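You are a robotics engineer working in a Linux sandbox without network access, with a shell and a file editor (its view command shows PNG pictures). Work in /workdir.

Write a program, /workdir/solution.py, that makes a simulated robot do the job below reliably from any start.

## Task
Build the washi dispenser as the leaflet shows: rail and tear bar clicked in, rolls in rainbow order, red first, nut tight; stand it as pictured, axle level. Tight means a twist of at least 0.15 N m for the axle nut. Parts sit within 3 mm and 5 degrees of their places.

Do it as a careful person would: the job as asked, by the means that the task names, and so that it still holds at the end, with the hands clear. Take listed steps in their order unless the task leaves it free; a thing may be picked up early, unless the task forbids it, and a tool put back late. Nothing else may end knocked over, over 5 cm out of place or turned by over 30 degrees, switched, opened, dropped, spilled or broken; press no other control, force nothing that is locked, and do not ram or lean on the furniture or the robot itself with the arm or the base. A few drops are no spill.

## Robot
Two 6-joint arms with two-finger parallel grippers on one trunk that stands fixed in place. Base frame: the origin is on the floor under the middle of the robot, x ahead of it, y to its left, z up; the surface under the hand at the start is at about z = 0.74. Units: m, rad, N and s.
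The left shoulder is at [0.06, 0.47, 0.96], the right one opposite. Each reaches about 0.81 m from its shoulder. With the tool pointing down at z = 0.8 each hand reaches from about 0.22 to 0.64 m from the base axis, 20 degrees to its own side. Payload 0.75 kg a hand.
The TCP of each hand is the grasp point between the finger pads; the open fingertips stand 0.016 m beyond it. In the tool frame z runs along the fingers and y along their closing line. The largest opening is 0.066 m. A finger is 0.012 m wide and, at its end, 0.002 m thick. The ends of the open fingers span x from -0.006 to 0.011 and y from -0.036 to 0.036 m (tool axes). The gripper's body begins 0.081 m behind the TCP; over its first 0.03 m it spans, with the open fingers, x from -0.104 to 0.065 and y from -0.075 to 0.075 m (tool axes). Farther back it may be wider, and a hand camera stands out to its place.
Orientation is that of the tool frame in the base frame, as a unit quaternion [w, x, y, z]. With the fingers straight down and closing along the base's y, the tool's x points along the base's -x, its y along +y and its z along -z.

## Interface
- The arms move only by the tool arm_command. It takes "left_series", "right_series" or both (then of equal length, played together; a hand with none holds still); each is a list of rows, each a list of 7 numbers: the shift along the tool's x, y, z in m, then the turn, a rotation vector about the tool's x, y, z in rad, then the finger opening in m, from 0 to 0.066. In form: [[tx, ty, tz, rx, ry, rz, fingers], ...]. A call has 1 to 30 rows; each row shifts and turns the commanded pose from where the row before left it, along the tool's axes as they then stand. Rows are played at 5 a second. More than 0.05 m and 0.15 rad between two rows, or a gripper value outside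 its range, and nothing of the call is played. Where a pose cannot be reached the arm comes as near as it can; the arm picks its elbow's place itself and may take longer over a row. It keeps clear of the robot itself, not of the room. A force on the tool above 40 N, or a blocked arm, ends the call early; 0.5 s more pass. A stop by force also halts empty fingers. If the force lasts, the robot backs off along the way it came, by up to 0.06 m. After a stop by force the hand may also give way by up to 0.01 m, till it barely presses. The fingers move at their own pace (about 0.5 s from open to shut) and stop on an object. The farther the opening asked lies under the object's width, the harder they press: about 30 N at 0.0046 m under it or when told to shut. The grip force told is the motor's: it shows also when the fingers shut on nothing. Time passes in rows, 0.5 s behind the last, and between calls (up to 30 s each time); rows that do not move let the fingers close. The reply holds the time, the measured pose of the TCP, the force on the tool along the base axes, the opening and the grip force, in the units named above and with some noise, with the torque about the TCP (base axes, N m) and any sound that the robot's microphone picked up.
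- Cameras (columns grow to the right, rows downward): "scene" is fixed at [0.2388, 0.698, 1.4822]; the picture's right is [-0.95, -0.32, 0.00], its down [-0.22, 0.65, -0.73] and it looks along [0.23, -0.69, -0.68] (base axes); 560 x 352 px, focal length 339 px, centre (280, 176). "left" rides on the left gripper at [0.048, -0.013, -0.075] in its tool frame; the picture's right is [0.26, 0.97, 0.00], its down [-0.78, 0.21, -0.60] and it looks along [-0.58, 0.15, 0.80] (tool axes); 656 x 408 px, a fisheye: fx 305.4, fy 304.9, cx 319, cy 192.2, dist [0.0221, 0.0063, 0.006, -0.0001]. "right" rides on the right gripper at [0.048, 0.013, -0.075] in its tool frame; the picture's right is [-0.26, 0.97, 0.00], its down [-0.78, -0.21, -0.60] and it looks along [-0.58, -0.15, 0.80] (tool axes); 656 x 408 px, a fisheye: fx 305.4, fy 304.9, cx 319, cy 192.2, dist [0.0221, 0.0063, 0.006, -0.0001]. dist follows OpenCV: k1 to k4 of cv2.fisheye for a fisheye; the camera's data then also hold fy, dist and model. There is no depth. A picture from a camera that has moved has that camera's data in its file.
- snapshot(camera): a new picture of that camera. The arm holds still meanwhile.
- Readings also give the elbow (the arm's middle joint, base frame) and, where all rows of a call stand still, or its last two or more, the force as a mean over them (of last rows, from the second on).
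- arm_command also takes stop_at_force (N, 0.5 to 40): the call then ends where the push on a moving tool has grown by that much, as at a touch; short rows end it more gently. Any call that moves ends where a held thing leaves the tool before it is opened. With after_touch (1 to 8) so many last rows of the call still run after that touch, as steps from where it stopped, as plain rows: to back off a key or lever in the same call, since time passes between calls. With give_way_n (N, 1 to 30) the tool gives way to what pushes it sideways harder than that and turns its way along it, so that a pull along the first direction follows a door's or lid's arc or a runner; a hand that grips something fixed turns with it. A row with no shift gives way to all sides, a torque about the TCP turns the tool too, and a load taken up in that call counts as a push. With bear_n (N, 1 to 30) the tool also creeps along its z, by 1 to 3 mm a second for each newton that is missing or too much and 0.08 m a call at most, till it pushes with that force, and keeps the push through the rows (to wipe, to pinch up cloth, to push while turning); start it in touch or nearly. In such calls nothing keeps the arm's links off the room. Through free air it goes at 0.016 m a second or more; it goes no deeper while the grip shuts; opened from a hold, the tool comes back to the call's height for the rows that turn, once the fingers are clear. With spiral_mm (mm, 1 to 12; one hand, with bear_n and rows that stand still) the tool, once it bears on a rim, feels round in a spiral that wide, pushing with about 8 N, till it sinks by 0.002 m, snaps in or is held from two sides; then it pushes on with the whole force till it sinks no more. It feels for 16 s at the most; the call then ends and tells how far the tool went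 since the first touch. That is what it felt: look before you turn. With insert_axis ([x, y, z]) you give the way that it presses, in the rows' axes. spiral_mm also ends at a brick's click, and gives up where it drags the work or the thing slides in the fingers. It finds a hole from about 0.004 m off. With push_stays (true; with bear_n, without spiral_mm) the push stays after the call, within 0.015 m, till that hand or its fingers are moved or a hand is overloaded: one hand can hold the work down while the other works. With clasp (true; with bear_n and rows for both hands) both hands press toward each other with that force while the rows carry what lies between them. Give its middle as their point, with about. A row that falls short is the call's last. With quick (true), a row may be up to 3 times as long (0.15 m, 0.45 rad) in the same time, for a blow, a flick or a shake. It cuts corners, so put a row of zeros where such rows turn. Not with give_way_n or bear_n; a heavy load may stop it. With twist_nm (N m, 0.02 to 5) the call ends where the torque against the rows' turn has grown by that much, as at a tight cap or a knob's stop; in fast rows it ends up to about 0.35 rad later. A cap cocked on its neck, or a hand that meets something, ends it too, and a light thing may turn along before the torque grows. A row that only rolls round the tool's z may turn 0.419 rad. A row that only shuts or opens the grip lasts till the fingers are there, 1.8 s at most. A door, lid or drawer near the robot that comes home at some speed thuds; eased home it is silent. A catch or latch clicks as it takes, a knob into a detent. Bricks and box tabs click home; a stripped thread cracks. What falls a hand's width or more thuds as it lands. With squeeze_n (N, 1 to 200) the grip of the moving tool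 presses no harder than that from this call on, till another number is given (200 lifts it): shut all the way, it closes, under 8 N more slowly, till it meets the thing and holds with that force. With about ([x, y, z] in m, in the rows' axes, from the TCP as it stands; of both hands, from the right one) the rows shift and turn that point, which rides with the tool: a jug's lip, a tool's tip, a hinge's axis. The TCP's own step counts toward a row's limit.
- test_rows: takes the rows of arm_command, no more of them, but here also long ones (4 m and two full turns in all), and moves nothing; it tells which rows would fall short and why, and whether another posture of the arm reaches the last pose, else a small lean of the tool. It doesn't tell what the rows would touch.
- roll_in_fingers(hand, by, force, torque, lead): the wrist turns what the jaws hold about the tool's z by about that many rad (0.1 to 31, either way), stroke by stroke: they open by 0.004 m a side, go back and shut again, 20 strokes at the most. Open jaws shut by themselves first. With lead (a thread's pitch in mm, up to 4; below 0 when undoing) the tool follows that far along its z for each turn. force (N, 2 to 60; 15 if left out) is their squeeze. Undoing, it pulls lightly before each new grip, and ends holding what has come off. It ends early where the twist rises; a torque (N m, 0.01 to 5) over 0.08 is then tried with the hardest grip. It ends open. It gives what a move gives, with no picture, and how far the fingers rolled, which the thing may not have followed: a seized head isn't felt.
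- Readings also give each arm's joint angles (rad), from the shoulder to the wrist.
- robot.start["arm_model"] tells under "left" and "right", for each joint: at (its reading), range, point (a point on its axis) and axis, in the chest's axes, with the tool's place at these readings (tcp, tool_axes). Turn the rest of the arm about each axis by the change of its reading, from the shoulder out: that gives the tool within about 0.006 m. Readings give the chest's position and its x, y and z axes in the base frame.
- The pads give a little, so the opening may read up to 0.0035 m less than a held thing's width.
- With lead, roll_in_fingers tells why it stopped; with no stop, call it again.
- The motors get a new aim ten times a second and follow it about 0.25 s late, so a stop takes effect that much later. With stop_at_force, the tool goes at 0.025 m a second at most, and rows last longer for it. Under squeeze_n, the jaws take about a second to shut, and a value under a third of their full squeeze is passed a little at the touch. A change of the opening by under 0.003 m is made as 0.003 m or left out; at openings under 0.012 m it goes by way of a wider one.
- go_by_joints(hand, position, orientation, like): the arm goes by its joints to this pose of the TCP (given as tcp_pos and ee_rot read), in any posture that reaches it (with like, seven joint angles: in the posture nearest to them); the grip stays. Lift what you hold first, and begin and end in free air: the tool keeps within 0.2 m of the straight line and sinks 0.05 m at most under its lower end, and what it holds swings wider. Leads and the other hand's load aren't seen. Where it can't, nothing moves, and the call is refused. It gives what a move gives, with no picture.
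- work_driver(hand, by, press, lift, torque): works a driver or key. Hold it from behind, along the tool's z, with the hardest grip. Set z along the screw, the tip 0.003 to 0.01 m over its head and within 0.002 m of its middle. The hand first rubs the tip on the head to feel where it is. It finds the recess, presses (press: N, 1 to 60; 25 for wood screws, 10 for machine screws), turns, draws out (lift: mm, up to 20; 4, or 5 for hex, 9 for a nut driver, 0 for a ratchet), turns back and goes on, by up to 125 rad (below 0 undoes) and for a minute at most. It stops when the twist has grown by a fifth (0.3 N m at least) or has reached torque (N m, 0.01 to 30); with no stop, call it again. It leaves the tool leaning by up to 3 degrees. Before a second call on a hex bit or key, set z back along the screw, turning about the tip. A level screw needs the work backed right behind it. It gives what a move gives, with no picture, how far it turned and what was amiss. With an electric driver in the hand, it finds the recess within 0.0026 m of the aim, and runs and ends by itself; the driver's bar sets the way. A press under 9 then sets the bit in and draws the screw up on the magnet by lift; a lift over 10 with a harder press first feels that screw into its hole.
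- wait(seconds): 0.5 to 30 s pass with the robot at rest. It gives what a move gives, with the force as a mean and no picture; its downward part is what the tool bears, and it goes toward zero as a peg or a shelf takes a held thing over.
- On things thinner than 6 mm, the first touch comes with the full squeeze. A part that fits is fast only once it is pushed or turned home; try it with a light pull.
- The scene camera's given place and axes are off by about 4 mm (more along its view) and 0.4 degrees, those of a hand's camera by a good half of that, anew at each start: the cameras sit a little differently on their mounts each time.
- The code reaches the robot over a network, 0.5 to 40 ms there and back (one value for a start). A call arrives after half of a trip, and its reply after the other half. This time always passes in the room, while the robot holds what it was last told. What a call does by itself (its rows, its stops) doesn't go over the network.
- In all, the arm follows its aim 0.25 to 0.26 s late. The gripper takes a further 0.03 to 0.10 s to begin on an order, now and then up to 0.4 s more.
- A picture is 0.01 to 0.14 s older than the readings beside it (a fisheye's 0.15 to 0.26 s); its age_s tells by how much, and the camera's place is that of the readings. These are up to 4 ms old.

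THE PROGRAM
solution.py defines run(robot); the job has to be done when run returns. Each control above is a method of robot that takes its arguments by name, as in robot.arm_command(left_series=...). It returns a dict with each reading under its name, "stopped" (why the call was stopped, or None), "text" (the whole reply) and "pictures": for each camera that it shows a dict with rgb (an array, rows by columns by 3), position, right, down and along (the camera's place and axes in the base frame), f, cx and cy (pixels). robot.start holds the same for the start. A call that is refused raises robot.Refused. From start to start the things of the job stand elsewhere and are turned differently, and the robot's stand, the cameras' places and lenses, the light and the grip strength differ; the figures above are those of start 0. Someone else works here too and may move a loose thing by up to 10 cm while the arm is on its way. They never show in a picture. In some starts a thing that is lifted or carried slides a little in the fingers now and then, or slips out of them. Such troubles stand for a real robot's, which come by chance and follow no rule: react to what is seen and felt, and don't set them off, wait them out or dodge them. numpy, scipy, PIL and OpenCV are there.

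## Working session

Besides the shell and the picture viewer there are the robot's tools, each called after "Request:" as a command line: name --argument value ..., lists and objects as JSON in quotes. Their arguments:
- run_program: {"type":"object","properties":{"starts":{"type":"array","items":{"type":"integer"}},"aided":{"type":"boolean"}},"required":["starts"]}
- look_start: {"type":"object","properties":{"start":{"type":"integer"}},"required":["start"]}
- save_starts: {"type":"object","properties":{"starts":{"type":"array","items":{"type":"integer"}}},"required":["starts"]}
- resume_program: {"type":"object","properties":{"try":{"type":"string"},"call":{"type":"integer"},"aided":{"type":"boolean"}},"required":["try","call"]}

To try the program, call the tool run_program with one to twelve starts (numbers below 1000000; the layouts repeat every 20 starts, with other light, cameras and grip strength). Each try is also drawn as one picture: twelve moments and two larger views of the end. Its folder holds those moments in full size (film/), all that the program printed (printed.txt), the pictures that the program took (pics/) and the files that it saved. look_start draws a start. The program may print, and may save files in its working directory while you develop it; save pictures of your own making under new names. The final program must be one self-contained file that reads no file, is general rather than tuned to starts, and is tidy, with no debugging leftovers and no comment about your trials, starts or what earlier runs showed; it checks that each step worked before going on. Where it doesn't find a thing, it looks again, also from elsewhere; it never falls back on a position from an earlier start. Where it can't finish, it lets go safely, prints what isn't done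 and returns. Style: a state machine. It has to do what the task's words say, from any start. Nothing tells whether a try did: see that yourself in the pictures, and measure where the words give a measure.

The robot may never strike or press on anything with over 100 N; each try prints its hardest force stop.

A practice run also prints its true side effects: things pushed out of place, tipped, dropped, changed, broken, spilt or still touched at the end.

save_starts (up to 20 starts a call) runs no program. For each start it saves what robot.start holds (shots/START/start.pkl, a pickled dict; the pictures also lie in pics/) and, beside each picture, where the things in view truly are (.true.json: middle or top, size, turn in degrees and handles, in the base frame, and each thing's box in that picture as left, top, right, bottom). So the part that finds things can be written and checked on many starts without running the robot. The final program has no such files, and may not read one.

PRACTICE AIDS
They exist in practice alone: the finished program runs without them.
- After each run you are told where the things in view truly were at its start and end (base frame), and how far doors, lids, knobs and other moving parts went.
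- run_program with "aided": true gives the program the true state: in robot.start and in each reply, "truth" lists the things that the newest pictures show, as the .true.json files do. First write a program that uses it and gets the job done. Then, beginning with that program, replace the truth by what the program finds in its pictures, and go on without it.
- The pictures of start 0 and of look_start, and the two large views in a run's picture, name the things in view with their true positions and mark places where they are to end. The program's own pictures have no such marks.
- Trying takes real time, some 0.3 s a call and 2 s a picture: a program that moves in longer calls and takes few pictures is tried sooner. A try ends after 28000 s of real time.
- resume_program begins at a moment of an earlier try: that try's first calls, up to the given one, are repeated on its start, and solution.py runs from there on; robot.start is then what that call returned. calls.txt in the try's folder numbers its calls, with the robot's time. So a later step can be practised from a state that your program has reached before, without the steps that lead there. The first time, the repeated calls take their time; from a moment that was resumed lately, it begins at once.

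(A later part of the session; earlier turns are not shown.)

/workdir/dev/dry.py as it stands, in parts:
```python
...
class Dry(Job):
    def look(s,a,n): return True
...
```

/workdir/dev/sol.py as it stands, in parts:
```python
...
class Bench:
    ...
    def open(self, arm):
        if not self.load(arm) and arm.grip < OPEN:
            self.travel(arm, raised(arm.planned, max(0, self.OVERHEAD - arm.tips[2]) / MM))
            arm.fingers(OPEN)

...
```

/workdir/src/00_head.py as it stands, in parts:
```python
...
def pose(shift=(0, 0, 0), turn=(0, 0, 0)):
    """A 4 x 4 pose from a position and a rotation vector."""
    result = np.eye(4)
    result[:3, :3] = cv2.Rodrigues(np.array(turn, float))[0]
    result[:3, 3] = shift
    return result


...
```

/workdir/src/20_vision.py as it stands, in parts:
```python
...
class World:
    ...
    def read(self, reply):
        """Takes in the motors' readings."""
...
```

```bash
cd /workdir; cat src/30_arm.py
```

```text
# -------------------------------------------------------------------- motion

class Setback(Exception):
    """A step did not go as planned."""


def grip_pose(tips, yaw, tilt=0.0):
    """The tool with its finger tips at a point; they point down, and by `tilt` toward `yaw`."""
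    return pose(tips, yaw * Z) @ pose(turn=(np.pi - tilt) * Y) @ pose(-TIPS)


def raised(frame, height):
    return pose(height * MM * Z) @ frame


class Arm:
    """Moves one hand to true poses.

    `plan` holds the readings that the joints should have. The aim that is sent leads it by the
    joints' friction and by a bias that is learnt from where the hand comes to rest.
    """

    STIFFNESS = np.array([43, 265, 227, 10, 37, 10])
    RUN_UP = np.array([4, 9, 6, 0, -12, 4]) * 1e-3

    def __init__(self, robot, world, side):
        self.robot, self.world, self.side, self.chain = robot, world, side, world.chains[side]
        self.plan = self.aim = self.joints
        self.bias, self.way = np.zeros(6), np.zeros(6)
        self.grip, self.reply = OPEN, robot.start

    @property
    def joints(self):
        return self.world.joints[self.side]

    @property
    def tool(self):
        return self.world.where(self.side)

    @property
    def tips(self):
        return carry(self.tool, TIPS)

    @property
    def planned(self):
        return self.world.hand(self.side, self.plan)[0]

    @property
    def opening(self):
        return self.world.openings[self.side]

    def bearing(self, point):
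        return np.arctan2(*(point - self.chain.shoulder)[1::-1])

    def margin(self, *tools):
        return min(self.chain.margin(self.world.joints_for(self.side, tool)) for tool in tools)

    def reaches(self, *tools):
        return self.margin(*tools) > 0.08

    def leaning(self, tips, yaw, least=0):
        """The most upright tool that reaches a point, and some way above it."""
        for tilt in range(least, 45, 3):
            tool = grip_pose(tips, yaw, tilt * DEG)
            if self.margin(tool, raised(tool, 25)) > 0.15:
                return tool
        raise Setback(f"the {self.side} hand does not reach")

    def viewing(self, point, turn=0, tilt=0, distance=0.32, rise=0.2):
        """The tool whose camera looks at a point, which shows by `rise` above the picture's middle."""
        tool = grip_pose(point, self.bearing(point) + turn * DEG, tilt * DEG)
        camera = tool @ self.world.mounts[self.side]
        tool = pose(point - carry(camera, distance * unit(Z - rise * Y))) @ tool
        wrist = carry(tool, -Chain.HAND * Z)
        cramped = max(0, 0.15 - (wrist - self.chain.shoulder) @ heading(self.bearing(point)))
        return pose(cramped * heading(self.bearing(point)) + max(0, 0.92 - tool[2, 3]) * Z) @ tool

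    def picture(self):
        if self.side not in self.world.pictures:
            data = self.robot.snapshot(camera=self.side)["pictures"][self.side]
            self.world.pictures[self.side] = Picture(self.side, data)
        return self.world.pictures[self.side]

    def take(self, reply):
        self.reply = reply
        self.world.read(reply)

    def rows(self, before, after):
        """The rows that lead from one joint aim to another."""
        step = inverse(self.chain.forward(before)[0]) @ self.chain.forward(after)[0]
        if length(step[:3, 3]) < 0.045 and length(turn_of(step)) < 0.145 and length(after - before) < 0.5:
            return [[*map(float, step[:3, 3]), *map(float, turn_of(step)), float(self.grip)]]
        return self.rows(before, (before + after) / 2) + self.rows((before + after) / 2, after)

    def send(self, aims, **options):
        """Plays joint aims, a row or more for each."""
        rows = [row for ends in zip((self.aim, *aims), aims) for row in self.rows(*ends)]
        self.aim = aims[-1]
        for first in range(0, len(rows), 30):
            self.take(self.robot.arm_command(**{self.side + "_series": rows[first:first + 30]}, **options))
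            self.check()

    def check(self):
        if self.reply["stopped"] or "out of reach" in self.reply["text"]:
            self.plan = self.aim = self.joints
            raise Setback(f"the {self.side} hand was stopped: {self.reply['stopped'] or 'out of reach'}")

    def lead(self, joints, push=0.0):
        """The aim that takes the joints from the plan on to these readings, and pushes down (N)."""
        self.way, self.plan = np.clip(self.way + (joints - self.plan) / 1e-3, -1, 1), joints
        lever = length((self.chain.forward(joints)[0][:3, 3] - self.chain.shoulder)[:2])
        friction = self.way * [4, 26 * lever, 8, 1.5, 1.5, 5] * 1e-3
        return joints + self.bias + friction - (push and push * self.slopes()[2] / self.STIFFNESS)

    def follow(self, path, learn=0.0, **options):
        self.send([self.lead(joints) for joints in (*path, path[-1])], **options)
        lag = self.plan - self.joints
        self.bias = self.bias + learn * lag / max(1, np.max(np.abs(lag)) / 0.025)

    def line(self, start, goal, step):
        """The readings along a straight line between two poses, every so many mm."""
        turn, shift = turn_of(goal @ inverse(start)), goal[:3, 3] - start[:3, 3]
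        count = int(max(length(shift), 0.3 * length(turn)) / MM / step) + 1
        path = np.array([self.world.joints_for(self.side, pose(share * shift) @ turned(share * turn, start[:3, 3]) @ start)
                         for share in np.linspace(0, 1, count + 1)])
        if np.max(np.abs(np.diff(path[:, 5]))) > 3:
            path[:, 5] = np.linspace(path[0, 5], path[-1, 5], count + 1)
        path[:, 5] = np.clip(path[:, 5], Chain.LOW[5], Chain.HIGH[5])
        return path[1:]

    def move(self, *goals, step=25, learn=0.0, **options):
        """Goes through poses on straight lines."""
        path = [joints for ends in zip((self.planned, *goals), goals) for joints in self.line(*ends, step)]
        self.follow(path, learn, **options)

    def swing(self, goal):
        """Goes to a pose joint by joint, which also works through a straight wrist."""
        aim = self.lead(self.world.joints_for(self.side, goal))
        tool, mirror = self.chain.forward(aim)[0], -1 if self.side == "left" else 1
        change = np.insert((aim - self.joints) * [mirror, 1, 1, mirror, 1, mirror], 2, 0)
        self.plan = self.joints
        self.take(self.robot.go_by_joints(
            hand=self.side, position=tool[:3, 3].tolist(),
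            orientation=np.roll(Rotation.from_matrix(tool[:3, :3]).as_quat(), 1).tolist(),
            like=(self.reply[self.side + "_joint angles"] + change).tolist()))
        self.check()
        self.plan, self.aim = self.world.joints_for(self.side, goal), aim

    def travel(self, goal, height):
        """Goes to a pose, crossing over with the finger tips at least this high."""
        if np.max(np.abs(self.world.joints_for(self.side, goal) - self.plan)) < 0.02:
            return
        over = [pose(max(0, height - carry(tool, TIPS)[2]) * Z) @ tool for tool in (self.planned, goal)]
        self.move(*over, goal, step=30, learn=0.5)

    def hop(self, goal, learn=0.0):
        """Backs off a little and comes down on a pose, so that each joint always arrives the same way."""
        joints = self.world.joints_for(self.side, goal)
        self.follow([joints - share * self.RUN_UP for share in (1, 1, 0.6, 0.3, 0)], learn)

    def miss(self, goal, point=TIPS):
        return (carry(self.tool, point) - carry(goal, point)) / MM

    def settle(self, goal, point=TIPS, within=1.0):
        """Hops in free air until a point of the tool is within so many mm of its goal."""
        bias = self.bias
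        for tried in range(8):
            self.hop(goal, learn=0.5 if tried else 0.8)
            if length(self.miss(goal, point) * [1, 1, 0.7]) < within * (1 + 0.1 * tried):
                return
            if length(self.slopes() @ (self.bias - bias)) > 16 * MM:
                break
        self.bias = bias
        raise Setback(f"the {self.side} hand does not get to its place")

    def slopes(self):
        """How the finger tips move with each joint."""
        return (adjoint(pose(-self.tips)) @ self.chain.forward(self.joints)[1])[:3]

    def press(self, goal, forces, wiggle=0):
        """Pushes straight down with one force after the other, keeping over a pose. Yields after each."""
        drift = np.zeros(6)
        for force in forces:
            drift[:3] -= 0.5 * np.linalg.solve(self.slopes()[:, :3], self.miss(goal) * [MM, MM, 0])
            self.plan = self.world.joints_for(self.side, raised(goal, self.miss(goal)[2]))
            aim = self.lead(self.plan, force) + drift
            turns = (0.5, 1, 0.5, 0, -0.5, -1, -0.5, 0) if wiggle else (0,)
            self.send([(self.aim + aim) / 2, aim, *(aim + [0, 0, 0, 0, 0, turn * wiggle * DEG] for turn in turns)])
            yield force

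    def sink(self, goal, force, most, wiggle=0):
        """Comes down on a pose and pushes lightly until the hand rests. Tells how many mm it sank below."""
        self.hop(goal)
        sunk = -np.inf
        for _ in self.press(goal, [force] * 8, wiggle):
            before, sunk = sunk, -self.miss(goal)[2]
            if sunk > most or sunk < before + 0.5:
                break
        return sunk

    def ease(self):
        """Stops pushing."""
        self.send([self.lead(self.plan)] * 2)

    def fingers(self, opening, squeeze=200):
        self.grip = opening
        self.send([self.aim] * 3, squeeze_n=squeeze)
```

```bash
cd /workdir; cat src/20_vision.py src/25_search.py
```

```text
# -------------------------------------------------------------------- vision

class Picture:
    """A picture of a hand's fisheye camera."""

    def __init__(self, side, data):
        self.side = side
        self.image = cv2.GaussianBlur(np.asarray(data["rgb"], np.float32), (0, 0), 0.7)
        self.focal = np.array([data["f"], data["fy"]])
        self.centre = np.array([data["cx"], data["cy"]])
        self.lens = np.r_[np.asarray(data["dist"])[::-1], 1.0]
        self.size = np.array(self.image.shape[1::-1])

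    def project(self, points):
        """The pixels of points that are given in the camera's frame."""
        radius = length(points[..., :2]) + 1e-12
        angle = np.arctan2(radius, points[..., 2])
        scale = angle * np.polyval(self.lens, angle ** 2) / radius
        return points[..., :2] * scale[..., None] * self.focal + self.centre

    def shows(self, pixels):
        return (np.all((pixels > 4) & (pixels < self.size - 5), axis=-1)
                & (length((pixels - self.centre) / self.focal) < 1.02))

    def colours(self, pixels):
        return cv2.remap(self.image, pixels.astype(np.float32), None, cv2.INTER_LINEAR,
                         borderMode=cv2.BORDER_REPLICATE)

    def steps(self, pixels, normals, colours, reach):
        """The three best colour steps across each edge sample: offset, height and brighter side."""
        offsets = np.arange(-reach - 3, reach + 3.1, 0.5)
        line = pixels[:, None] + offsets[:, None] * normals[:, None]
        sideways = (normals[:, ::-1] * [1, -1])[:, None]
        profile = sum(self.colours(line + k * sideways) for k in (-1, 0, 1)) / 3
        change = profile[:, 3:-7] - profile[:, 7:-3]
        height = np.einsum("ijk,ik->ij", change, colours)
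        warmer = warmth(profile[:, :-10]) - warmth(profile[:, 10:])
        warm = ~colours.any(axis=1)
        height[warm] = 0.7 * length(change[warm])
        before, here, after = height[:, :-2], height[:, 1:-1], height[:, 2:]
        peaks = here * ((here >= before) & (here > after) & (here > 4))
        peaks[warm] *= np.clip(warmer[warm, 1:-1] / 0.1 - 0.3, 0, 1)
        best = np.arange(len(pixels))[:, None], np.argsort(-peaks, axis=1)[:, :3]
        bend = np.minimum(before[best] - 2 * here[best] + after[best], -1e-6)
        place = offsets[6:-6][best[1]] + np.clip(0.25 * (before[best] - after[best]) / bend, -0.5, 0.5)
        return place, peaks[best], np.tanh(change[:, 1:-1].mean(axis=2)[best] / 20)


def warmth(colours):
    return np.log((colours[..., 0] + 15) / (colours[..., 2] + 15))


def hidden(points, planes):
    """Which points have a convex solid between them and the origin."""
    at_point = points @ planes[:, :3].T + planes[:, 3]
    at_eye = planes[:, 3]
    crossing = at_point / (at_point - at_eye + 1e-12)
    enter = np.max(np.where(at_point > 0, crossing, 0.004), axis=1)
    leave = np.min(np.where(at_eye > 0, crossing, 1.0), axis=1)
    return (enter < leave) & ~np.any((at_point > 0) & (at_eye > 0), axis=1)


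class Fit:
    """Fits a model to the edges of a picture, starting from an unsure pose in the camera's frame.

    Afterwards `change` and `covariance` tell the pose, `count` how many edge samples were in
    view, `support` what share of them was found, and `ends` the same of those that tell its z.
    """

    BLOOM = 0.25    # px by which bright things may look larger than they are

    def __init__(self, picture, model, start, covariance, solids, reach):
        self.picture, self.model, self.start, self.solids = picture, model, start, solids
        self.prior = covariance + 1e-12 * np.eye(6)
        self.change, self.covariance, self.support, self.ends = np.zeros(6), self.prior, 0.0, 0.0
        self.sample()
        if self.count < 10:
            return
        unsure = np.sqrt(np.max(np.sum(self.slopes @ self.prior * self.slopes, axis=1)))
        reach = int(np.clip(3 * unsure + 1, 3, reach))
        while reach > 3 and self.count >= 10:
            self.guess(reach)
            reach //= 3
        for width in (1.5, 1.0, 0.6):
            self.sample()
            if self.count >= 10:
                self.refine(width)
        if self.count < 10:
            self.support = 0.0

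    @property
    def surprise(self):
        return np.sqrt(self.change @ np.linalg.solve(self.prior, self.change))

    def sample(self):
        """Projects the edges in view and works out how the pose moves them."""
        frame = self.start @ pose(self.change[:3], self.change[3:])
        eye = inverse(frame)[:3, 3]
        parts = [part.edges(eye) for part in self.model]
        owner = np.repeat(np.arange(len(parts)), [len(rows) for rows in parts])
        rows = np.vstack(parts)
        points = carry(frame, rows[:, :3])
        seen = self.picture.shows(self.picture.project(points))
        for planes in self.solids:
            seen[seen] = ~hidden(points[seen], planes)
        for i, part in enumerate(self.model):
            if part.planes is not None:
                seen[seen] = ~hidden(points[seen], part.planes @ inverse(frame)) | (owner[seen] == i)
        rows, points = rows[seen], points[seen]
        self.count, self.colours = len(rows), rows[:, 9:]
        self.pixels = self.picture.project(points)
        lens = np.stack([self.picture.project(points + 1e-5 * axis) - self.pixels
                         for axis in frame[:3, :3].T], axis=2) / 1e-5
        normals = unit(np.einsum("ijk,ik->ij", lens, rows[:, 3:6]))[:, ::-1] * [1, -1]
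        slopes = np.einsum("ij,ijk->ik", normals, lens)
        sign = np.sign(np.sum(slopes * rows[:, 6:9], axis=1))[:, None]
        self.normals = normals * sign
        self.slopes = np.c_[slopes, np.cross(rows[:, :3], slopes)] * sign

    def guess(self, reach, trials=300):
        """Tries random sets of matches that agree with each other, and keeps the best pose."""
        place, height, _ = self.picture.steps(self.pixels, self.normals, self.colours, reach)
        place = place + (self.slopes @ self.change)[:, None]
        worth = height / (height + 15)
        if not worth.any():
            return
        chance, every = np.random.default_rng(0), np.arange(trials)
        change, covariance = np.zeros((trials, 6)), np.tile(self.prior, (trials, 1, 1))
        for _ in range(14):
            i = chance.choice(self.count, trials, p=worth[:, 0].astype(float) / worth[:, 0].sum(dtype=float))
            gain = np.einsum("tij,tj->ti", covariance, self.slopes[i])
            variance = np.sum(gain * self.slopes[i], axis=1) + 0.4
            miss = place[i] - np.sum(self.slopes[i] * change, axis=1)[:, None]
            odds = worth[i] * (miss ** 2 < 9 * variance[:, None]) * chance.uniform(0.3, 1, (trials, 3))
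            weight = odds.any(axis=1) / variance
            change += gain * (weight * miss[every, odds.argmax(axis=1)])[:, None]
            covariance -= np.einsum("ti,tj,t->tij", gain, gain, weight)
        change[0] = self.change
        miss = place - (change @ self.slopes.T)[:, :, None]
        score = np.max(worth / (1 + miss ** 2), axis=2).sum(axis=1)
        score -= 0.2 * np.sum(change * np.linalg.solve(self.prior, change.T).T, axis=1)
        self.change = change[score.argmax()]
        self.sample()

    def refine(self, width):
        """Robust least squares on the nearest colour steps."""
        place, height, brighter = self.picture.steps(self.pixels, self.normals, self.colours, 3)
        best = np.arange(self.count), np.argmax(np.sqrt(height) / (1 + (place / 2 / width) ** 2), axis=1)
        place, height = place[best] + self.slopes @ self.change, height[best]
        slopes = np.c_[self.slopes, brighter[best]]
        prior = np.zeros((7, 7))
        prior[:6, :6], prior[6, 6] = np.linalg.inv(self.prior), self.BLOOM ** -2
        trust = height ** 2 / (0.5 * height ** 2 + 40)
        state = np.r_[self.change, 0]
        for _ in range(4):
            weight = trust / (1 + ((place - slopes @ state) / width) ** 2 / 2) ** 2
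            covariance = np.linalg.inv(prior + slopes.T @ (slopes * weight[:, None]))
            state = covariance @ slopes.T @ (weight * place)
        self.found = (np.abs(place - slopes @ state) < 1.0) & (height > 4)
        self.change, self.covariance = state[:6], covariance[:6, :6]
        ends = np.abs(self.slopes[:, 2]) > 0.1 * length(self.slopes[:, :3])
        self.support, self.ends = self.found.sum() / (self.count + 4), self.found[ends].sum() / (ends.sum() + 3)


class World:
    """A Kalman filter over the arms' errors and the poses of the things.

    The state of an arm: joint offsets, sag, the seat of its camera, and the play of its hand,
    which is new after each move. A thing stands in the room or rides on a hand or another thing.
    """

    OFFSET, SAG, SEAT, PLAY = (np.arange(6) + 6 * i for i in range(4))
    ARM_SIGMA = np.r_[np.array([1, 0.7, 0.8, 3, 3, 3]) * DEG, 0, 0.015, 0.015, 0.03, 0.03, 0,
                      [2.5 * MM] * 3, [0.25 * DEG] * 3, [0.5 * MM] * 3, [0.15 * DEG] * 3]

    def __init__(self, start):
        self.slots = {name: np.arange(24) + 24 * i for i, name in enumerate(SIDES)}
        self.slots.update({name: np.arange(6) + 48 + 6 * i for i, name in enumerate(MODELS)})
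        self.state = np.zeros(48 + 6 * len(MODELS))
        self.covariance = np.diag(np.r_[self.ARM_SIGMA, self.ARM_SIGMA, np.zeros(6 * len(MODELS))] ** 2)
        self.parents, self.anchors, self.models = {}, {}, dict(MODELS)
        self.chains, self.mounts, self.joints, self.openings = {}, {}, {}, {}
        for side in SIDES:
            self.chains[side] = Chain(np.add(start["chest position"], start["arm_model"][side]["point"][1]))
            camera, mount = start["pictures"][side], np.eye(4)
            mount[:3] = np.transpose([camera[key] for key in ("right", "down", "along", "position")])
            mount = inverse(self.tool_reading(start, side)) @ mount
            self.mounts[side] = pose(mount[:3, 3], turn_of(mount))
            self.joints[side] = np.zeros(6)
        self.read(start)

    @staticmethod
    def tool_reading(reply, side):
        quaternion = np.roll(reply[side + "_ee_rot"], -1)
        return pose(reply[side + "_tcp_pos"], Rotation.from_quat(quaternion).as_rotvec())

    def read(self, reply):
        """Takes in the motors' readings."""
        self.pictures = {}
        for side in SIDES:
            joints = self.chains[side].solve(self.tool_reading(reply, side))
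            kept = np.exp(-0.3 - length(joints - self.joints[side]) / 0.5)
            play = self.slots[side][self.PLAY]
            self.state[play] *= kept
            self.covariance[play] *= kept
            self.covariance[:, play] *= kept
            self.covariance[play, play] += (1 - kept ** 2) * self.ARM_SIGMA[self.PLAY] ** 2
            self.joints[side], self.openings[side] = joints, reply[side + "_gripper_width"]
            self.models[side] = gripper_model(self.openings[side])

    def hand(self, side, joints):
        """The true pose of a tool at these readings, its joints' motions, and the levers of its weight."""
        own, chain = self.state[self.slots[side]], self.chains[side]
        tool, screws = chain.forward(joints)
        levers = -(screws[:3].T + np.cross(screws[3:].T, carry(tool, -0.11 * Z)))[:, 2]
        tool, screws = chain.forward(joints + own[self.OFFSET] + own[self.SAG] * levers)
        return tool @ pose(*own[self.PLAY].reshape(2, 3)), screws, levers

    def joints_for(self, side, tool):
        """The readings at which a tool truly has this pose."""
        chain = self.chains[side]
        joints = wanted = chain.solve(tool, least_bend=0.42)
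        for _ in range(3):
            joints = wrap(joints + wanted - chain.solve(self.hand(side, joints)[0]))
        return joints

    def trace(self, name):
        """The pose of a hand or a thing, and how it moves with the filter's state."""
        slopes = np.zeros((6, len(self.state)))
        if name is None:
            return np.eye(4), slopes
        slots = self.slots[name]
        if name in SIDES:
            frame, screws, levers = self.hand(name, self.joints[name])
            slopes[:, slots[self.OFFSET]], slopes[:, slots[self.SAG]] = screws, screws * levers
            slopes[:, slots[self.PLAY]] = adjoint(frame)
            return frame, slopes
        return self.trace_on(self.parents[name], self.anchors[name], slots)

    def trace_on(self, parent, anchor, slots):
        frame, slopes = self.trace(parent)
        frame = frame @ anchor @ pose(*self.state[slots].reshape(2, 3))
        slopes[:, slots] = adjoint(frame)
        return frame, slopes

    def camera(self, side):
        return self.trace_on(side, self.mounts[side], self.slots[side][self.SEAT])

    def where(self, name, within=None):
        return inverse(self.trace(within)[0]) @ self.trace(name)[0]

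    def doubt(self, name, within=None):
        """The standard deviations of a thing's pose, along and about its own axes."""
        frame, slopes = self.trace(name)
        slopes = adjoint(inverse(frame)) @ (slopes - self.trace(within)[1])
        return np.sqrt(np.diag(slopes @ self.covariance @ slopes.T))

    def put(self, name, frame, covariance, parent=None):
        """Starts a thing anew at a pose in its parent's frame."""
        slots = self.slots[name]
        self.parents[name], self.anchors[name] = parent, frame
        self.state[slots] = self.covariance[slots] = self.covariance[:, slots] = 0
        self.loosen(name, covariance)

    def loosen(self, name, covariance):
        self.covariance[np.ix_(self.slots[name], self.slots[name])] += covariance

    def forget(self, name):
        self.anchors.pop(name, None)

    def knows(self, name):
        return name in self.anchors

    def solids(self, frame, but):
        """The solid parts of all hands and things but some, as planes in a frame."""
        result = []
        for name in (*SIDES, *self.anchors):
            if name not in but:
                back = inverse(self.where(name)) @ frame
                result += [part.planes @ back for part in self.models[name] if part.planes is not None]
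        return result

    def fit(self, picture, name, reach):
        """Fits a thing to a picture without believing the result yet."""
        (camera, camera_slopes), (frame, slopes) = self.camera(picture.side), self.trace(name)
        slopes = adjoint(inverse(frame)) @ (slopes - camera_slopes)
        fit = Fit(picture, self.models[name], inverse(camera) @ frame, slopes @ self.covariance @ slopes.T,
                  self.solids(camera, but=[name]), reach)
        return fit, slopes

    def see_fingers(self, picture):
        fit, slopes = self.fit(picture, picture.side, 30)
        if fit.support > 0.5:
            self.learn(slopes, fit)

    def see(self, picture, name, guesses, support=0.45, reach=16):
        """Learns from a picture where a thing is. None if it is out of view, False if it does not show.

        Each guess is a pose in the parent's frame and a further doubt. The first is the likeliest.
        """
        before = chosen = self.anchors[name], self.covariance
        best, most, in_view = None, 0.0, False
        for rank, (anchor, doubt) in enumerate(guesses):
            self.anchors[name], self.covariance = anchor, before[1].copy()
            self.loosen(name, doubt)
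            fit, slopes = self.fit(picture, name, reach)
            in_view |= rank == 0 and fit.count >= 30
            worth = fit.support + 0.4 * fit.ends - 0.14 * (rank > 0)
            if worth > most and fit.support > support and fit.count >= 16 and fit.surprise < 6:
                most, best, chosen = worth, (slopes, fit), (anchor, self.covariance)
        self.anchors[name], self.covariance = chosen
        if best:
            self.learn(*best)
            return True
        return False if in_view else None

    def learn(self, slopes, fit):
        """Passes on to the whole state what a fit has told about one pose."""
        gain = np.linalg.solve(fit.prior, slopes @ self.covariance).T
        self.state += gain @ fit.change
        self.covariance -= gain @ (fit.prior - fit.covariance) @ gain.T
        self.covariance = (self.covariance + self.covariance.T) / 2
        for thing in self.anchors:
            self.anchors[thing] = self.anchors[thing] @ pose(*self.state[self.slots[thing]].reshape(2, 3))
            self.state[self.slots[thing]] = 0

    def gap(self, tray, points):
        """How far points are outside a tray, seen from above."""
        return np.max(np.abs(carry(inverse(self.where(tray)), points)[..., :2]) - TRAY_SIZE / 2, axis=-1)

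    def floor(self, point):
        return MAT if any(self.knows(tray) and self.gap(tray, point) < 0 for tray in TRAYS) else TABLE


def matches(picture, camera, model, rest, yaws, floor, cell, most=5):
    """The poses on the bench at which a model's outline, seen from above, best matches a picture."""
    rows = np.vstack([part.edges(carry(inverse(rest), 10 * Z)) for part in model])
    points, outward = carry(rest, rows[:, :3]), unit(rows[:, 6:9] @ rest[:2, :3].T)
    height = np.median(points[:, 2])
    level = np.abs(points[:, 2] - height) < 4 * MM
    colours, colour_of = np.unique(rows[level, 9:], axis=0, return_inverse=True)

    grid = np.stack(np.meshgrid(*(np.arange(*ends, cell) for ends in BENCH), floor + height, indexing="ij"), axis=3)
    pixels = picture.project(carry(inverse(camera), grid[:, :, 0]))
    above, shown = cv2.GaussianBlur(picture.colours(pixels), (0, 0), 0.8), picture.shows(pixels)
    border = int(length(points[:, :2]).max() / cell) + 2
    falls = []
    for colour in colours:
        fall = -np.array(np.gradient(above @ colour if colour.any() else 100 * warmth(above)), np.float32)
        fall *= shown / (np.hypot(*fall) + 3)
        falls.append(np.pad(fall, ((0, 0), (border, border), (border, border))))

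    best, best_yaw = np.zeros(shown.shape, np.float32), np.zeros(shown.shape)
    for yaw in yaws:
        turn, score = pose(turn=yaw * Z)[:2, :2], np.zeros_like(best)
        cells = np.rint(points[level, :2] @ turn.T / cell).astype(int) + border
        for (i, j), (a, b), k in zip(cells, outward[level] @ turn.T, colour_of.ravel()):
            fall = falls[k][:, i:i + best.shape[0], j:j + best.shape[1]]
            score += cv2.addWeighted(fall[0], a, fall[1], b, 0)
        best_yaw[score > best] = yaw
        best = np.maximum(best, score)
    peaks = np.argwhere((best > 0) & (best == cv2.dilate(best, np.ones((9, 9)))))
    peaks = sorted(map(tuple, peaks), key=lambda peak: -best[peak])[:most]
    return [pose(grid[peak][0] - height * Z, best_yaw[peak] * Z) @ rest for peak in peaks]


def tape_colour(picture, roll):
    """The colour of the roll that has this pose in the camera's frame, if the picture shows one."""
    pixels = picture.project(carry(roll, np.c_[circle(19.2), np.full(48, ROLL_WIDTH)]))
    red, green, blue = picture.colours(pixels[None])[0].T
    chroma = (2 * red - green - blue + 1j * np.sqrt(3) * (green - blue)) * picture.shows(pixels)
    if abs(chroma.mean()) < 12:
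        return None
    return RAINBOW[np.argmin(np.abs(wrap(HUES - np.angle(chroma.mean()))))]
```

```bash
cd /workdir; cat dev/trace.py dev/dry.py dev/sum.py dev/mj.py dev/ed.py build.py
```

```text
import pickle,time,traceback,os,sys
np.set_printoptions(precision=1,suppress=True,linewidth=200)
NAMES={'dispenser axle':'axle','dispenser parts tray':'parts tray','axle nut':'nut',**{c+' striped washi roll':c for c in RAINBOW}}
LOG=open('log.txt','w')
def log(*a): print(*a,file=LOG,flush=True)
RESUME=None
class Spy:
    def __init__(s,r):
        s.r=r;s.start=r.start;s.Refused=r.Refused;s.n=0;s.raw={};s.clock=0;s.note(r.start)
    def note(s,o):
        s.clock=o.get('clock',s.clock)
        for t in o.get('truth',[]):
            n=NAMES.get(t['name'],t['name']);old=s.raw.get(n);s.raw[n]=t
            if old and n in MODELS and G.get('job') and G['job'].world.parents.get(n) is None and length(np.subtract(old['centre'],t['centre']))>.004:
                log('   TRUTH moved #%d'%s.n,n,old['centre'],old['yaw'],'->',s.tell(n))
    def tell(s,n):
        t=s.raw.get(n);return t and '%s yaw %s tilt %s z %s'%(t['centre'][:2],t['yaw'],t['tilt'],t['foot_top_z'])
    def __getattr__(s,name):
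        f=getattr(s.r,name)
        def g(**kw):
            s.n+=1
            try: o=f(**kw)
            except s.Refused as e: log('   #%d REFUSED'%s.n,e);raise
            s.note(o)
            extra=[l for l in o['text'].split('\n') if not l.replace('left','right').startswith(('right_tcp','right_ee','right_force','right_mean','right_wrist','right_grip','right_joint','right_elbow','clock','chest','right joints'))]
            if name!='snapshot' and (extra or o['stopped']): log('   #%d TEXT'%s.n,[e.replace('; the commanded pose is now the measured one','').replace('approached as far as the arm can','') for e in extra])
            if name!='snapshot': s.last=o
            return o
        return g
G={}
class Pk(pickle.Pickler):
    def persistent_id(s,o):
        if isinstance(o,Spy): return 'robot'
        if isinstance(o,State): return 'State.'+o.name
        if isinstance(o,type) and globals().get(o.__name__) is o and o.__module__==Job.__module__: return o.__name__
class Up(pickle.Unpickler):
    def persistent_load(s,k): return G['spy'] if k=='robot' else eval(k)
def overlay(pic,fits,s=2):
    im=cv2.resize(np.clip(pic.image,0,255).astype(np.uint8),None,fx=s,fy=s,interpolation=cv2.INTER_LINEAR)
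    for f in fits:
        ok=getattr(f,'found',None)
        for i,u in enumerate(f.pixels):
            c=(0,255,0) if ok is not None and len(ok)==len(f.pixels) and ok[i] else (255,0,255)
            cv2.circle(im,(int((u[0]+.5)*s),int((u[1]+.5)*s)),1,c,-1)
    return im
def patch(cls,name):
    def deco(f):
        old=getattr(cls,name,None)
        if old: setattr(cls,name,lambda *a,**k:f(old,*a,**k))
    return deco
def p6(T): return '%s%s'%(T[:3,3]/MM,turn_of(T)/DEG)
FITS=[]
@patch(World,'fit')
def _(old,s,*a):
    r=old(s,*a);FITS.append(r[0]);return r
@patch(World,'learn')
def _(old,s,sl,fit):
    G['learnt']=fit;return old(s,sl,fit)
@patch(World,'see')
def _(old,s,pic,name,*a,**k):
    FITS.clear();G['learnt']=None;r=old(s,pic,name,*a,**k);n=G['spy'].n
    if not FITS: log('  see',n,pic.side[0],name,'no guesses');return r
    f=G['learnt'] or max(FITS,key=lambda f:f.support)
    log('  see',n,pic.side[0],name,r,'%d/%.2f/%.1f g%d'%(f.count,f.support,f.surprise,FITS.index(f)),(s.parents[name] or '')[:1],p6(s.anchors[name]),G['spy'].tell(name) if s.parents[name] not in SIDES or not r else '')
    cv2.imwrite('v%04d_%s_%s.jpg'%(n,pic.side[0],name.replace(' ','')),overlay(pic,[f])[...,::-1],[1,80])
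    return r
@patch(Arm,'settle')
def _(old,s,goal,point=TIPS,**k):
    n=G['spy'].n;e=s.miss(goal,point)
    try: return old(s,goal,point,**k)
    finally: log('  settle',G['spy'].n,s.side[0],e,'->',s.miss(goal,point),G['spy'].n-n)
MOT=open('motion.txt','w')
@patch(Arm,'follow')
def _(old,s,path,learn=0.0,**k):
    b=s.bias
    try: old(s,path,learn,**k)
    finally: print(G['spy'].n,s.side[0],learn,'q',s.plan.round(2).tolist(),'err',((s.joints-s.plan)*1e3).round().astype(int),'bias',(b*1e3).round().astype(int),'miss',s.miss(s.planned),file=MOT,flush=True)
@patch(Arm,'sink')
def _(old,s,goal,*a,**k):
    n=G['spy'].n;r=old(s,goal,*a,**k);log('  sink',G['spy'].n,s.side[0],s.miss(goal),G['spy'].n-n,s.reply[s.side+'_force']);return r
@patch(Arm,'fingers')
def _(old,s,w,*a,**k):
    old(s,w,*a,**k)
    if w==0: log('  shut',G['spy'].n,s.side[0],'%.1f'%(s.opening/MM),s.reply[s.side+'_grip_force'])
@patch(Job,'turn_nut')
def _(old,s,*a,**k):
    q=s.right.joints[5];r=old(s,*a,**k);o=G['spy'].last
    log('  turn',G['spy'].n,a,r,'by %.0f'%((s.right.joints[5]-q)/DEG),'%.1f'%(s.right.opening/MM),o['right_wrist_torque'],o['right_force'],G['spy'].tell('nut'));return r
@patch(Bench,'choose_grasp')
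def _(old,s,arm,name,*a,**k):
    g=old(s,arm,name,*a,**k);T=s.world.where(name)@g
    log('  grasp',name,'tilt %.0f'%(180-lean_of(T)/DEG),'q',s.world.joints_for(arm.side,T).round(2).tolist());return g
for _n in [n for n in dir(Job) if n.startswith('on_')]:
    @patch(Job,_n)
    def _(old,s):
        try: return old(s)
        except Setback as e: log('SETBACK #%d'%G['spy'].n,str(e)[:50],[G['spy'].tell(n) for n in map(s.load,s.arms) if n],'@',' < '.join(f.name for f in traceback.extract_tb(e.__traceback__)[::-1] if f.name not in('_','<lambda>')));raise
def run(robot):
    spy=G['spy']=Spy(robot)
    try:
        if RESUME and robot.start.get('clock',1)>0:
            cks=[Up(open('/workdir/runs/%s_start%s/ck%04d.pkl'%(*c.split(':')[:2],int(c.split(':')[2])),'rb')).load() for c in RESUME.split()]
            st=robot.start
            def far(c):
                w=c[0].world
                if 'left_tcp_pos' in st: return sum(length(w.chains[k].forward(w.joints[k])[0][:3,3]-st[k+'_tcp_pos']) for k in SIDES)
                return sum(length((w.chains[k].forward(w.joints[k])[0]@w.mounts[k])[:3,3]-p['position']) for k,p in st['pictures'].items() if k in SIDES)
            job,spy.n,spy.raw=c=min(cks,key=far);log('resumed',spy.n,far(c))
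            if 'prepare' in globals(): prepare(job)
        else: job=Job(spy)
        G['job']=job;t0=time.time();setbacks=0
        while job.state is not State.DONE:
            pics,job.world.pictures=job.world.pictures,{}
            for a in job.arms: a.reply={k:v for k,v in a.reply.items() if k!='pictures'}
            Pk(open('ck%04d.pkl'%spy.n,'wb')).dump((job,spy.n,spy.raw));job.world.pictures=pics
            log('STATE #%d'%spy.n,job.state.name,job.todo[:1],'clock %.0f real %.0f cpu %.0f'%(spy.clock,time.time()-t0,time.process_time()))
            setbacks+=job.state is State.RECOVER
            if setbacks>globals().get('MOST',99) or globals().get('STOP',lambda j:0)(job): print('halt');break
            job.step()
        log('END #%d'%spy.n,job.todo,'setbacks',setbacks,'clock %.0f real %.0f'%(spy.clock,time.time()-t0))
        for n in PARTS: log('  final',n,spy.tell(n))
    except Exception: log(traceback.format_exc());print('EXC')
# kinematic dry run: perfect robot, truth instead of vision
from util import *
import sol,traceback
class Fake:
    class Refused(Exception): pass
    def __init__(s,st):
        s.start=st;s.T={k:World.tool_reading(st,k) for k in SIDES};s.w={k:.066 for k in SIDES};s.n=0;s.rows=0;s.stat={};s.job=None;s.turned=0
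    def reply(s,stop=None):
        o=dict(stopped=stop,text='snap')
        for k in SIDES: o.update({k+'_tcp_pos':s.T[k][:3,3],k+'_ee_rot':np.roll(Rotation.from_matrix(s.T[k][:3,:3]).as_quat(),1),k+'_gripper_width':s.w[k],k+'_wrist_torque':[0,0,0],k+'_joint angles':[0]*7})
        return o
    def go_by_joints(s,hand,position,orientation,like):
        s.T[hand]=pose(position,Rotation.from_quat(np.roll(orientation,-1)).as_rotvec());return s.reply()
    def arm_command(s,**kw):
        s.n+=1;J=s.job;k='left' if 'left_series' in kw else 'right';ch=J.world.chains[k]
        for r in kw[k+'_series']:
            assert length(r[:3])<.05 and (length(r[3:6])<.15 or length(r[:5])<1e-6),r
            q0=ch.solve(s.T[k]);s.T[k]=s.T[k]@pose(r[:3],r[3:6]);q=ch.solve(s.T[k]);s.rows+=1
            tag=J.state.name+(':'+J.todo[0] if J.todo else '')
            P=[np.vstack([carry(s.T[x],HP),carry(s.T[x],[[0,0,-.14],[0,0,-.2]])]) for x in SIDES]
            gap=length(P[0][:,None]-P[1][None]).min();wr=carry(s.T[k],-.2*Z)
            for key,v in(('j5',q[4]),('low',min(P[SIDES.index(k)][:-4,2])-.74),('j3',q[2]),('j6',3.14-abs(q[5])),('j4',3.14-abs(q[3])),('-dq',-np.abs(q-q0)[:5].max()),('gap',gap),('body',length(wr[:2]*[1,.6]))):
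                if v<s.stat.get(key,(9,))[0]: s.stat[key]=(round(float(v),2),tag)
            n='axle' if J.state is State.PLACE_BASE else 'dispenser' if J.state is State.MAKE_ROOM else J.todo[0] if J.todo else 'nut'
            s.w[k]=r[6] or (.055 if k=='left' and not J.todo else PARTS[n].width*MM)
        if 'twist_nm' in kw:
            s.turned+=1
            if s.turned>2: return s.reply('torque grew')
        return s.reply()
HP=np.array([(x,y,-81) for x in(-30,0,65) for y in(-75,0,75)]+[(-104,y,z) for y in(-22,22) for z in(-81,-120)]+[(4,y,16) for y in(-35,35)])*MM
class Dry(Job):
    def look(s,a,n): return True
    def find_tray(s,a,t): s.world.put(t,s.T[t],spread(0,0))
    def spot(s,a,n,rests=None):
        s.world.put(n,s.T.get(n,s.T['tape tray']@pose(.006*Z)),spread(0,0));return True
    def choose_grasp(s,a,n,d):
        g=super().choose_grasp(a,n,d);s.g.append('%s%d%s'%(n[:2],round(180-lean_of(g)/DEG),'' if a.reaches(d(g)) else '!'));return g
def lead(s,j): s.plan=j;return j
def sink(s,goal,force,most,wiggle=0):
    s.k=getattr(s,"k",0)+(most>20);d=6*(most>20 and s.k%2==0);s.hop(raised(goal,-d));return 3 if most==4 else .5 if most>20 else most+.1
def press(s,goal,forces,wiggle=0):
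    for f in forces: yield f
Arm.lead=lead;Arm.sink=sink;Arm.press=press
Arm.picture=lambda s:None;World.see_fingers=lambda s,p:None;World.see=lambda *a,**k:True
for s in map(int,sys.argv[1:]):
    r=Fake(pickle.load(open(f'/workdir/shots/{s}/start.pkl','rb')));J=r.job=Dry(r);J.T=start_truth(s);J.g=[];sol.tape_colour=lambda p,f:J.todo[0];t0=time.time();sol.print=lambda *a:None
    while J.state is not State.DONE:
        J.step()
        if J.state is State.RECOVER: print('  setback',J.failed,J.trouble);break
    print(s,J.site()[:2,3],r.n,r.rows,'%.0fs'%(time.time()-t0),*J.g,*['%s %s %s'%(k,v[0],v[1][:9]) for k,v in r.stat.items()])
import sys,glob,re
for d in sorted(glob.glob('/workdir/runs/%s*'%sys.argv[1]),key=lambda d:int(d.split('start')[1])):
    L=open(d+'/log.txt').read().split('\n');st=''
    print('==',d.split('/')[-1],'pecks',end=' ')
    k={};
    for l in L:
        if l.startswith('STATE'): st=' '.join(l.split()[2:4])[:9]
        if l.startswith('  sink') and st.startswith('FIT'): k[st[6:8]]=k.get(st[6:8],0)+1
    print(*['%s%d'%i for i in k.items()],'clicks',sum(' CLICK ' in l for l in L),'snaps',sum('heard: snap' in l for l in L),'turns',sum(l.startswith('  turn') for l in L))
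    for i,l in enumerate(L):
        if l.startswith('STATE'): st=' '.join(l.split('clock')[0].split()[2:])
        if re.search('SETBACK|TEXT|REFUSED|END',l) and "['heard: snap']" not in l: print('  ',st if 'END' not in l else '',re.sub(r"\['(\w+ ?\w*)', .*\] set",r"\1.. set",l.strip())[:200])
        if 'TRUTH' in l and not st.startswith(('LAY','INSP')) and not(st.startswith('PLACE') and 'axle' in l and any('shut' in x for x in L[i-8:i])): print('  ',st,l.strip()[:130])
        if l.startswith('Traceback'): print('\n'.join(L[-7:]))
import sys,glob,cv2,numpy as np
# usage: mj.py dir cols scale x0,y0,x1,y1(in 1x px or -) patterns...
d,cols,sc,box=sys.argv[1],int(sys.argv[2]),float(sys.argv[3]),sys.argv[4]
ims=[]
for pat in sys.argv[5:]:
    for f in sorted(glob.glob(f'/workdir/runs/{d}*/{pat}*' if ':' not in pat else f'/workdir/runs/{d}_start'+pat.replace(':','/')+'*')):
        im=cv2.imread(f)
        if im is None: continue
        k=2 if f.endswith('jpg') else 1
        if box!='-':
            b=[int(v)*k for v in box.split(',')];im=im[b[1]:b[3],b[0]:b[2]]
        im=cv2.resize(im,None,fx=sc/k,fy=sc/k,interpolation=cv2.INTER_AREA if sc<k else cv2.INTER_CUBIC)
        if ims: im=cv2.resize(im,ims[0].shape[1::-1])
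        cv2.putText(im,f.split('_start')[1][:-4],(3,12),0,.42,(0,255,255),1);ims.append(im)
while len(ims)%cols: ims.append(ims[0]*0)
cv2.imwrite('/workdir/view/a.png',np.vstack([np.hstack(ims[i:i+cols]) for i in range(0,len(ims),cols)]))
import glob
def sub(a,b):
    hit=[f for f in sorted(glob.glob('/workdir/src/*.py')) if a in open(f).read()]
    assert len(hit)==1 and open(hit[0]).read().count(a)==1,(hit,a)
    s=open(hit[0]).read();open(hit[0],'w').write(s.replace(a,b))
def span(a,b,new):
    """replace from the start of a up to (not including) b"""
    hit=[f for f in sorted(glob.glob('/workdir/src/*.py')) if a in open(f).read()]
    assert len(hit)==1 and open(hit[0]).read().count(a)==1,(hit,a)
    s=open(hit[0]).read();i=s.index(a);j=s.index(b,i) if b else len(s.rstrip())+1
    open(hit[0],'w').write(s[:i]+new+s[j:])
import glob,sys
s=''.join(open(f).read() for f in sorted(glob.glob('/workdir/src/*.py'))).rstrip()+'\n'
open('/workdir/dev/sol.py','w').write(s)
for f in sys.argv[1:]: s+='\n\n'+open(f).read()
open('/workdir/solution.py','w').write(s)
```

```bash
cd /workdir/dev; python3 - <<'E'
s=open('dry.py').read()
s=s.replace("    def look(s,a,n): return True\n","    def look(s,a,n):\n        if n=='nut' and not s.todo: s.world.anchors['nut']=pose(.110*Z)\n        return True\n")
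open('dry.py','w').write(s)
E
cd ..; python3 build.py; cd dev; time python3 dry.py 0 1 2 3 4 5 6 7 8 9 10 11 12 13 14 15 16 17 18 19
```

```text
0 [ 0.41 -0.03] 291 2172 14s ax12 fo12 te20 re16 or16 ye16 gr16 bl16 pu16 en0 nu4 di36 j5 -1.12 TIGHTEN low 0.05 TIGHTEN j3 0.62 FETCH:end j6 1.21 INSPECT j4 2.11 INSPECT -dq -0.37 FETCH:end gap 0.01 TIGHTEN body 0.22 SURVEY:fo
1 [ 0.345 -0.03 ] 293 2189 12s ax0 fo0 te8 re8 or8 ye8 gr8 bl8 pu8 en0 nu0 di16 j5 -1.22 TIGHTEN low 0.05 TIGHTEN j3 0.79 INSPECT j6 0.7 PLACE_BAS j4 2.12 INSPECT -dq -0.29 FETCH:end gap 0.01 MAKE_ROOM body 0.17 INSPECT
2 [ 0.344 -0.03 ] 290 2116 11s ax40 fo0 te8 re8 or8 ye8 gr8 bl4 pu8 en0 nu0 di16 j5 -1.22 TIGHTEN low 0.05 TIGHTEN j3 0.74 FIT:blue j6 1.09 INSPECT j4 2.13 INSPECT -dq -0.29 FETCH:end gap 0.01 MAKE_ROOM body 0.17 INSPECT
3 [ 0.33 -0.01] 290 2097 8s ax32 fo4 te12 re0 or0 ye0 gr0 bl0 pu0 en0 nu0 di20 j5 -1.29 TIGHTEN low 0.05 TIGHTEN j3 0.79 INSPECT j6 1.11 INSPECT j4 2.17 INSPECT -dq -0.26 FETCH:red gap 0.01 MAKE_ROOM body 0.15 INSPECT
4 [ 0.398 -0.03 ] 291 2120 14s ax28 fo8 te16 re16 or16 ye16 gr16 bl16 pu16 en0 nu0 di32 j5 -1.14 TIGHTEN low 0.05 TIGHTEN j3 0.62 FETCH:end j6 1.18 INSPECT j4 2.11 INSPECT -dq -0.38 FETCH:end gap 0.01 TIGHTEN body 0.22 INSPECT
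5 [ 0.402 -0.07 ] 292 2169 14s ax16 fo0 te8 re24 or24 ye24 gr24 bl24 pu24 en0 nu0 di24 j5 -1.04 TIGHTEN low 0.05 TIGHTEN j3 0.62 FETCH:end j6 0.66 PLACE_BAS j4 2.02 INSPECT -dq -0.37 FETCH:end gap 0.01 TIGHTEN body 0.21 SURVEY:fo
6 [ 0.33 -0.03] 291 2129 10s ax24 fo0 te8 re8 or4 ye8 gr4 bl4 pu4 en0 nu8 di16 j5 -1.24 TIGHTEN low 0.05 TIGHTEN j3 0.76 INSPECT j6 1.07 INSPECT j4 2.14 INSPECT -dq -0.27 FETCH:end gap 0.01 MAKE_ROOM body 0.15 INSPECT
7 [ 0.33 -0.03] 292 2218 11s ax0 fo0 te8 re8 or4 ye8 gr8 bl8 pu4 en0 nu0 di16 j5 -1.24 TIGHTEN low 0.05 TIGHTEN j3 0.77 INSPECT j6 0.59 FETCH:foo j4 2.14 INSPECT -dq -0.27 FETCH:end gap 0.01 MAKE_ROOM body 0.15 INSPECT
8 [ 0.349 -0.03 ] 292 2177 10s ax12 fo0 te8 re8 or4 ye8 gr8 bl8 pu8 en0 nu0 di16 j5 -1.21 TIGHTEN low 0.05 TIGHTEN j3 0.71 FIT:orang j6 0.56 PLACE_BAS j4 2.12 INSPECT -dq -0.29 FETCH:end gap 0.01 MAKE_ROOM body 0.17 INSPECT
9 [ 0.33 -0.03] 290 2129 9s ax0 fo0 te8 re4 or4 ye8 gr4 bl8 pu4 en0 nu0 di16 j5 -1.24 TIGHTEN low 0.05 TIGHTEN j3 0.77 INSPECT j6 1.07 INSPECT j4 2.14 INSPECT -dq -0.27 FETCH:end gap 0.01 MAKE_ROOM body 0.15 INSPECT
10 [ 0.33 -0.03] 290 2121 9s ax8 fo0 te8 re4 or4 ye8 gr4 bl4 pu4 en0 nu0 di16 j5 -1.24 TIGHTEN low 0.05 TIGHTEN j3 0.77 INSPECT j6 1.07 INSPECT j4 2.14 INSPECT -dq -0.27 FETCH:end gap 0.01 MAKE_ROOM body 0.15 INSPECT
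11 [ 0.401 -0.03 ] 290 2150 14s ax28 fo12 te16 re28 or16 ye16 gr16 bl16 pu16 en0 nu4 di32 j5 -1.14 TIGHTEN low 0.05 TIGHTEN j3 0.62 FETCH:end j6 0.93 FETCH:red j4 2.11 INSPECT -dq -0.38 FETCH:end gap 0.01 TIGHTEN body 0.22 FETCH:end
12 [ 0.359 -0.03 ] 276 2051 11s fo0 te4 re12 or12 ye16 gr12 bl16 pu12 en0 nu0 di20 j5 -1.16 TIGHTEN low 0.05 TIGHTEN j3 0.64 FETCH:end j6 1.1 INSPECT j4 2.12 INSPECT -dq -0.38 FETCH:end gap 0.01 TIGHTEN body 0.18 INSPECT
13 [ 0.348 -0.03 ] 290 2073 10s ax0 fo0 te8 re8 or8 ye8 gr4 bl8 pu8 en0 nu0 di16 j5 -1.21 TIGHTEN low 0.05 TIGHTEN j3 0.71 FIT:green j6 1.09 INSPECT j4 2.12 INSPECT -dq -0.29 FETCH:end gap 0.01 MAKE_ROOM body 0.17 INSPECT
14 [ 0.346 -0.03 ] 290 2138 11s ax20 fo0 te8 re8 or8 ye8 gr4 bl8 pu8 en0 nu0 di16 j5 -1.22 TIGHTEN low 0.05 TIGHTEN j3 0.72 FIT:green j6 1.08 INSPECT j4 2.12 INSPECT -dq -0.29 FETCH:end gap 0.01 MAKE_ROOM body 0.17 INSPECT
15 [ 0.343 -0.03 ] 291 2146 11s ax12 fo0 te8 re8 or8 ye8 gr8 bl8 pu8 en0 nu0 di16 j5 -1.22 TIGHTEN low 0.05 TIGHTEN j3 0.77 PLACE_BAS j6 1.08 INSPECT j4 2.12 INSPECT -dq -0.29 FETCH:end gap 0.01 MAKE_ROOM body 0.17 INSPECT
16 [ 0.33 -0.03] 293 2200 10s ax8 fo0 te8 re4 or4 ye8 gr4 bl4 pu4 en0 nu0 di16 j5 -1.24 TIGHTEN low 0.05 TIGHTEN j3 0.77 INSPECT j6 0.42 PLACE_BAS j4 2.14 INSPECT -dq -0.27 FETCH:end gap 0.01 MAKE_ROOM body 0.15 INSPECT
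17 [ 0.358 -0.03 ] 290 2097 11s ax28 fo0 te12 re12 or8 ye8 gr8 bl12 pu8 en0 nu0 di20 j5 -1.2 TIGHTEN low 0.05 TIGHTEN j3 0.62 FIT:nut j6 1.1 INSPECT j4 2.12 INSPECT -dq -0.31 FETCH:end gap 0.01 TIGHTEN body 0.18 INSPECT
18 [ 0.392 -0.03 ] 291 2153 12s ax20 fo8 te16 re16 or12 ye12 gr16 bl16 pu16 en0 nu0 di32 j5 -1.15 TIGHTEN low 0.05 TIGHTEN j3 0.62 FETCH:end j6 1.17 INSPECT j4 2.11 INSPECT -dq -0.38 FETCH:end gap 0.01 TIGHTEN body 0.21 SURVEY:fo
19 [ 0.356 -0.03 ] 291 2144 11s ax8 fo0 te12 re8 or8 ye8 gr8 bl8 pu8 en0 nu0 di20 j5 -1.2 TIGHTEN low 0.05 TIGHTEN j3 0.72 FIT:foot  j6 1.1 INSPECT j4 2.12 INSPECT -dq -0.3 FETCH:end gap 0.01 MAKE_ROOM body 0.18 INSPECT
real	3m41.860s
user	3m40.869s
sys	0m0.258s
```

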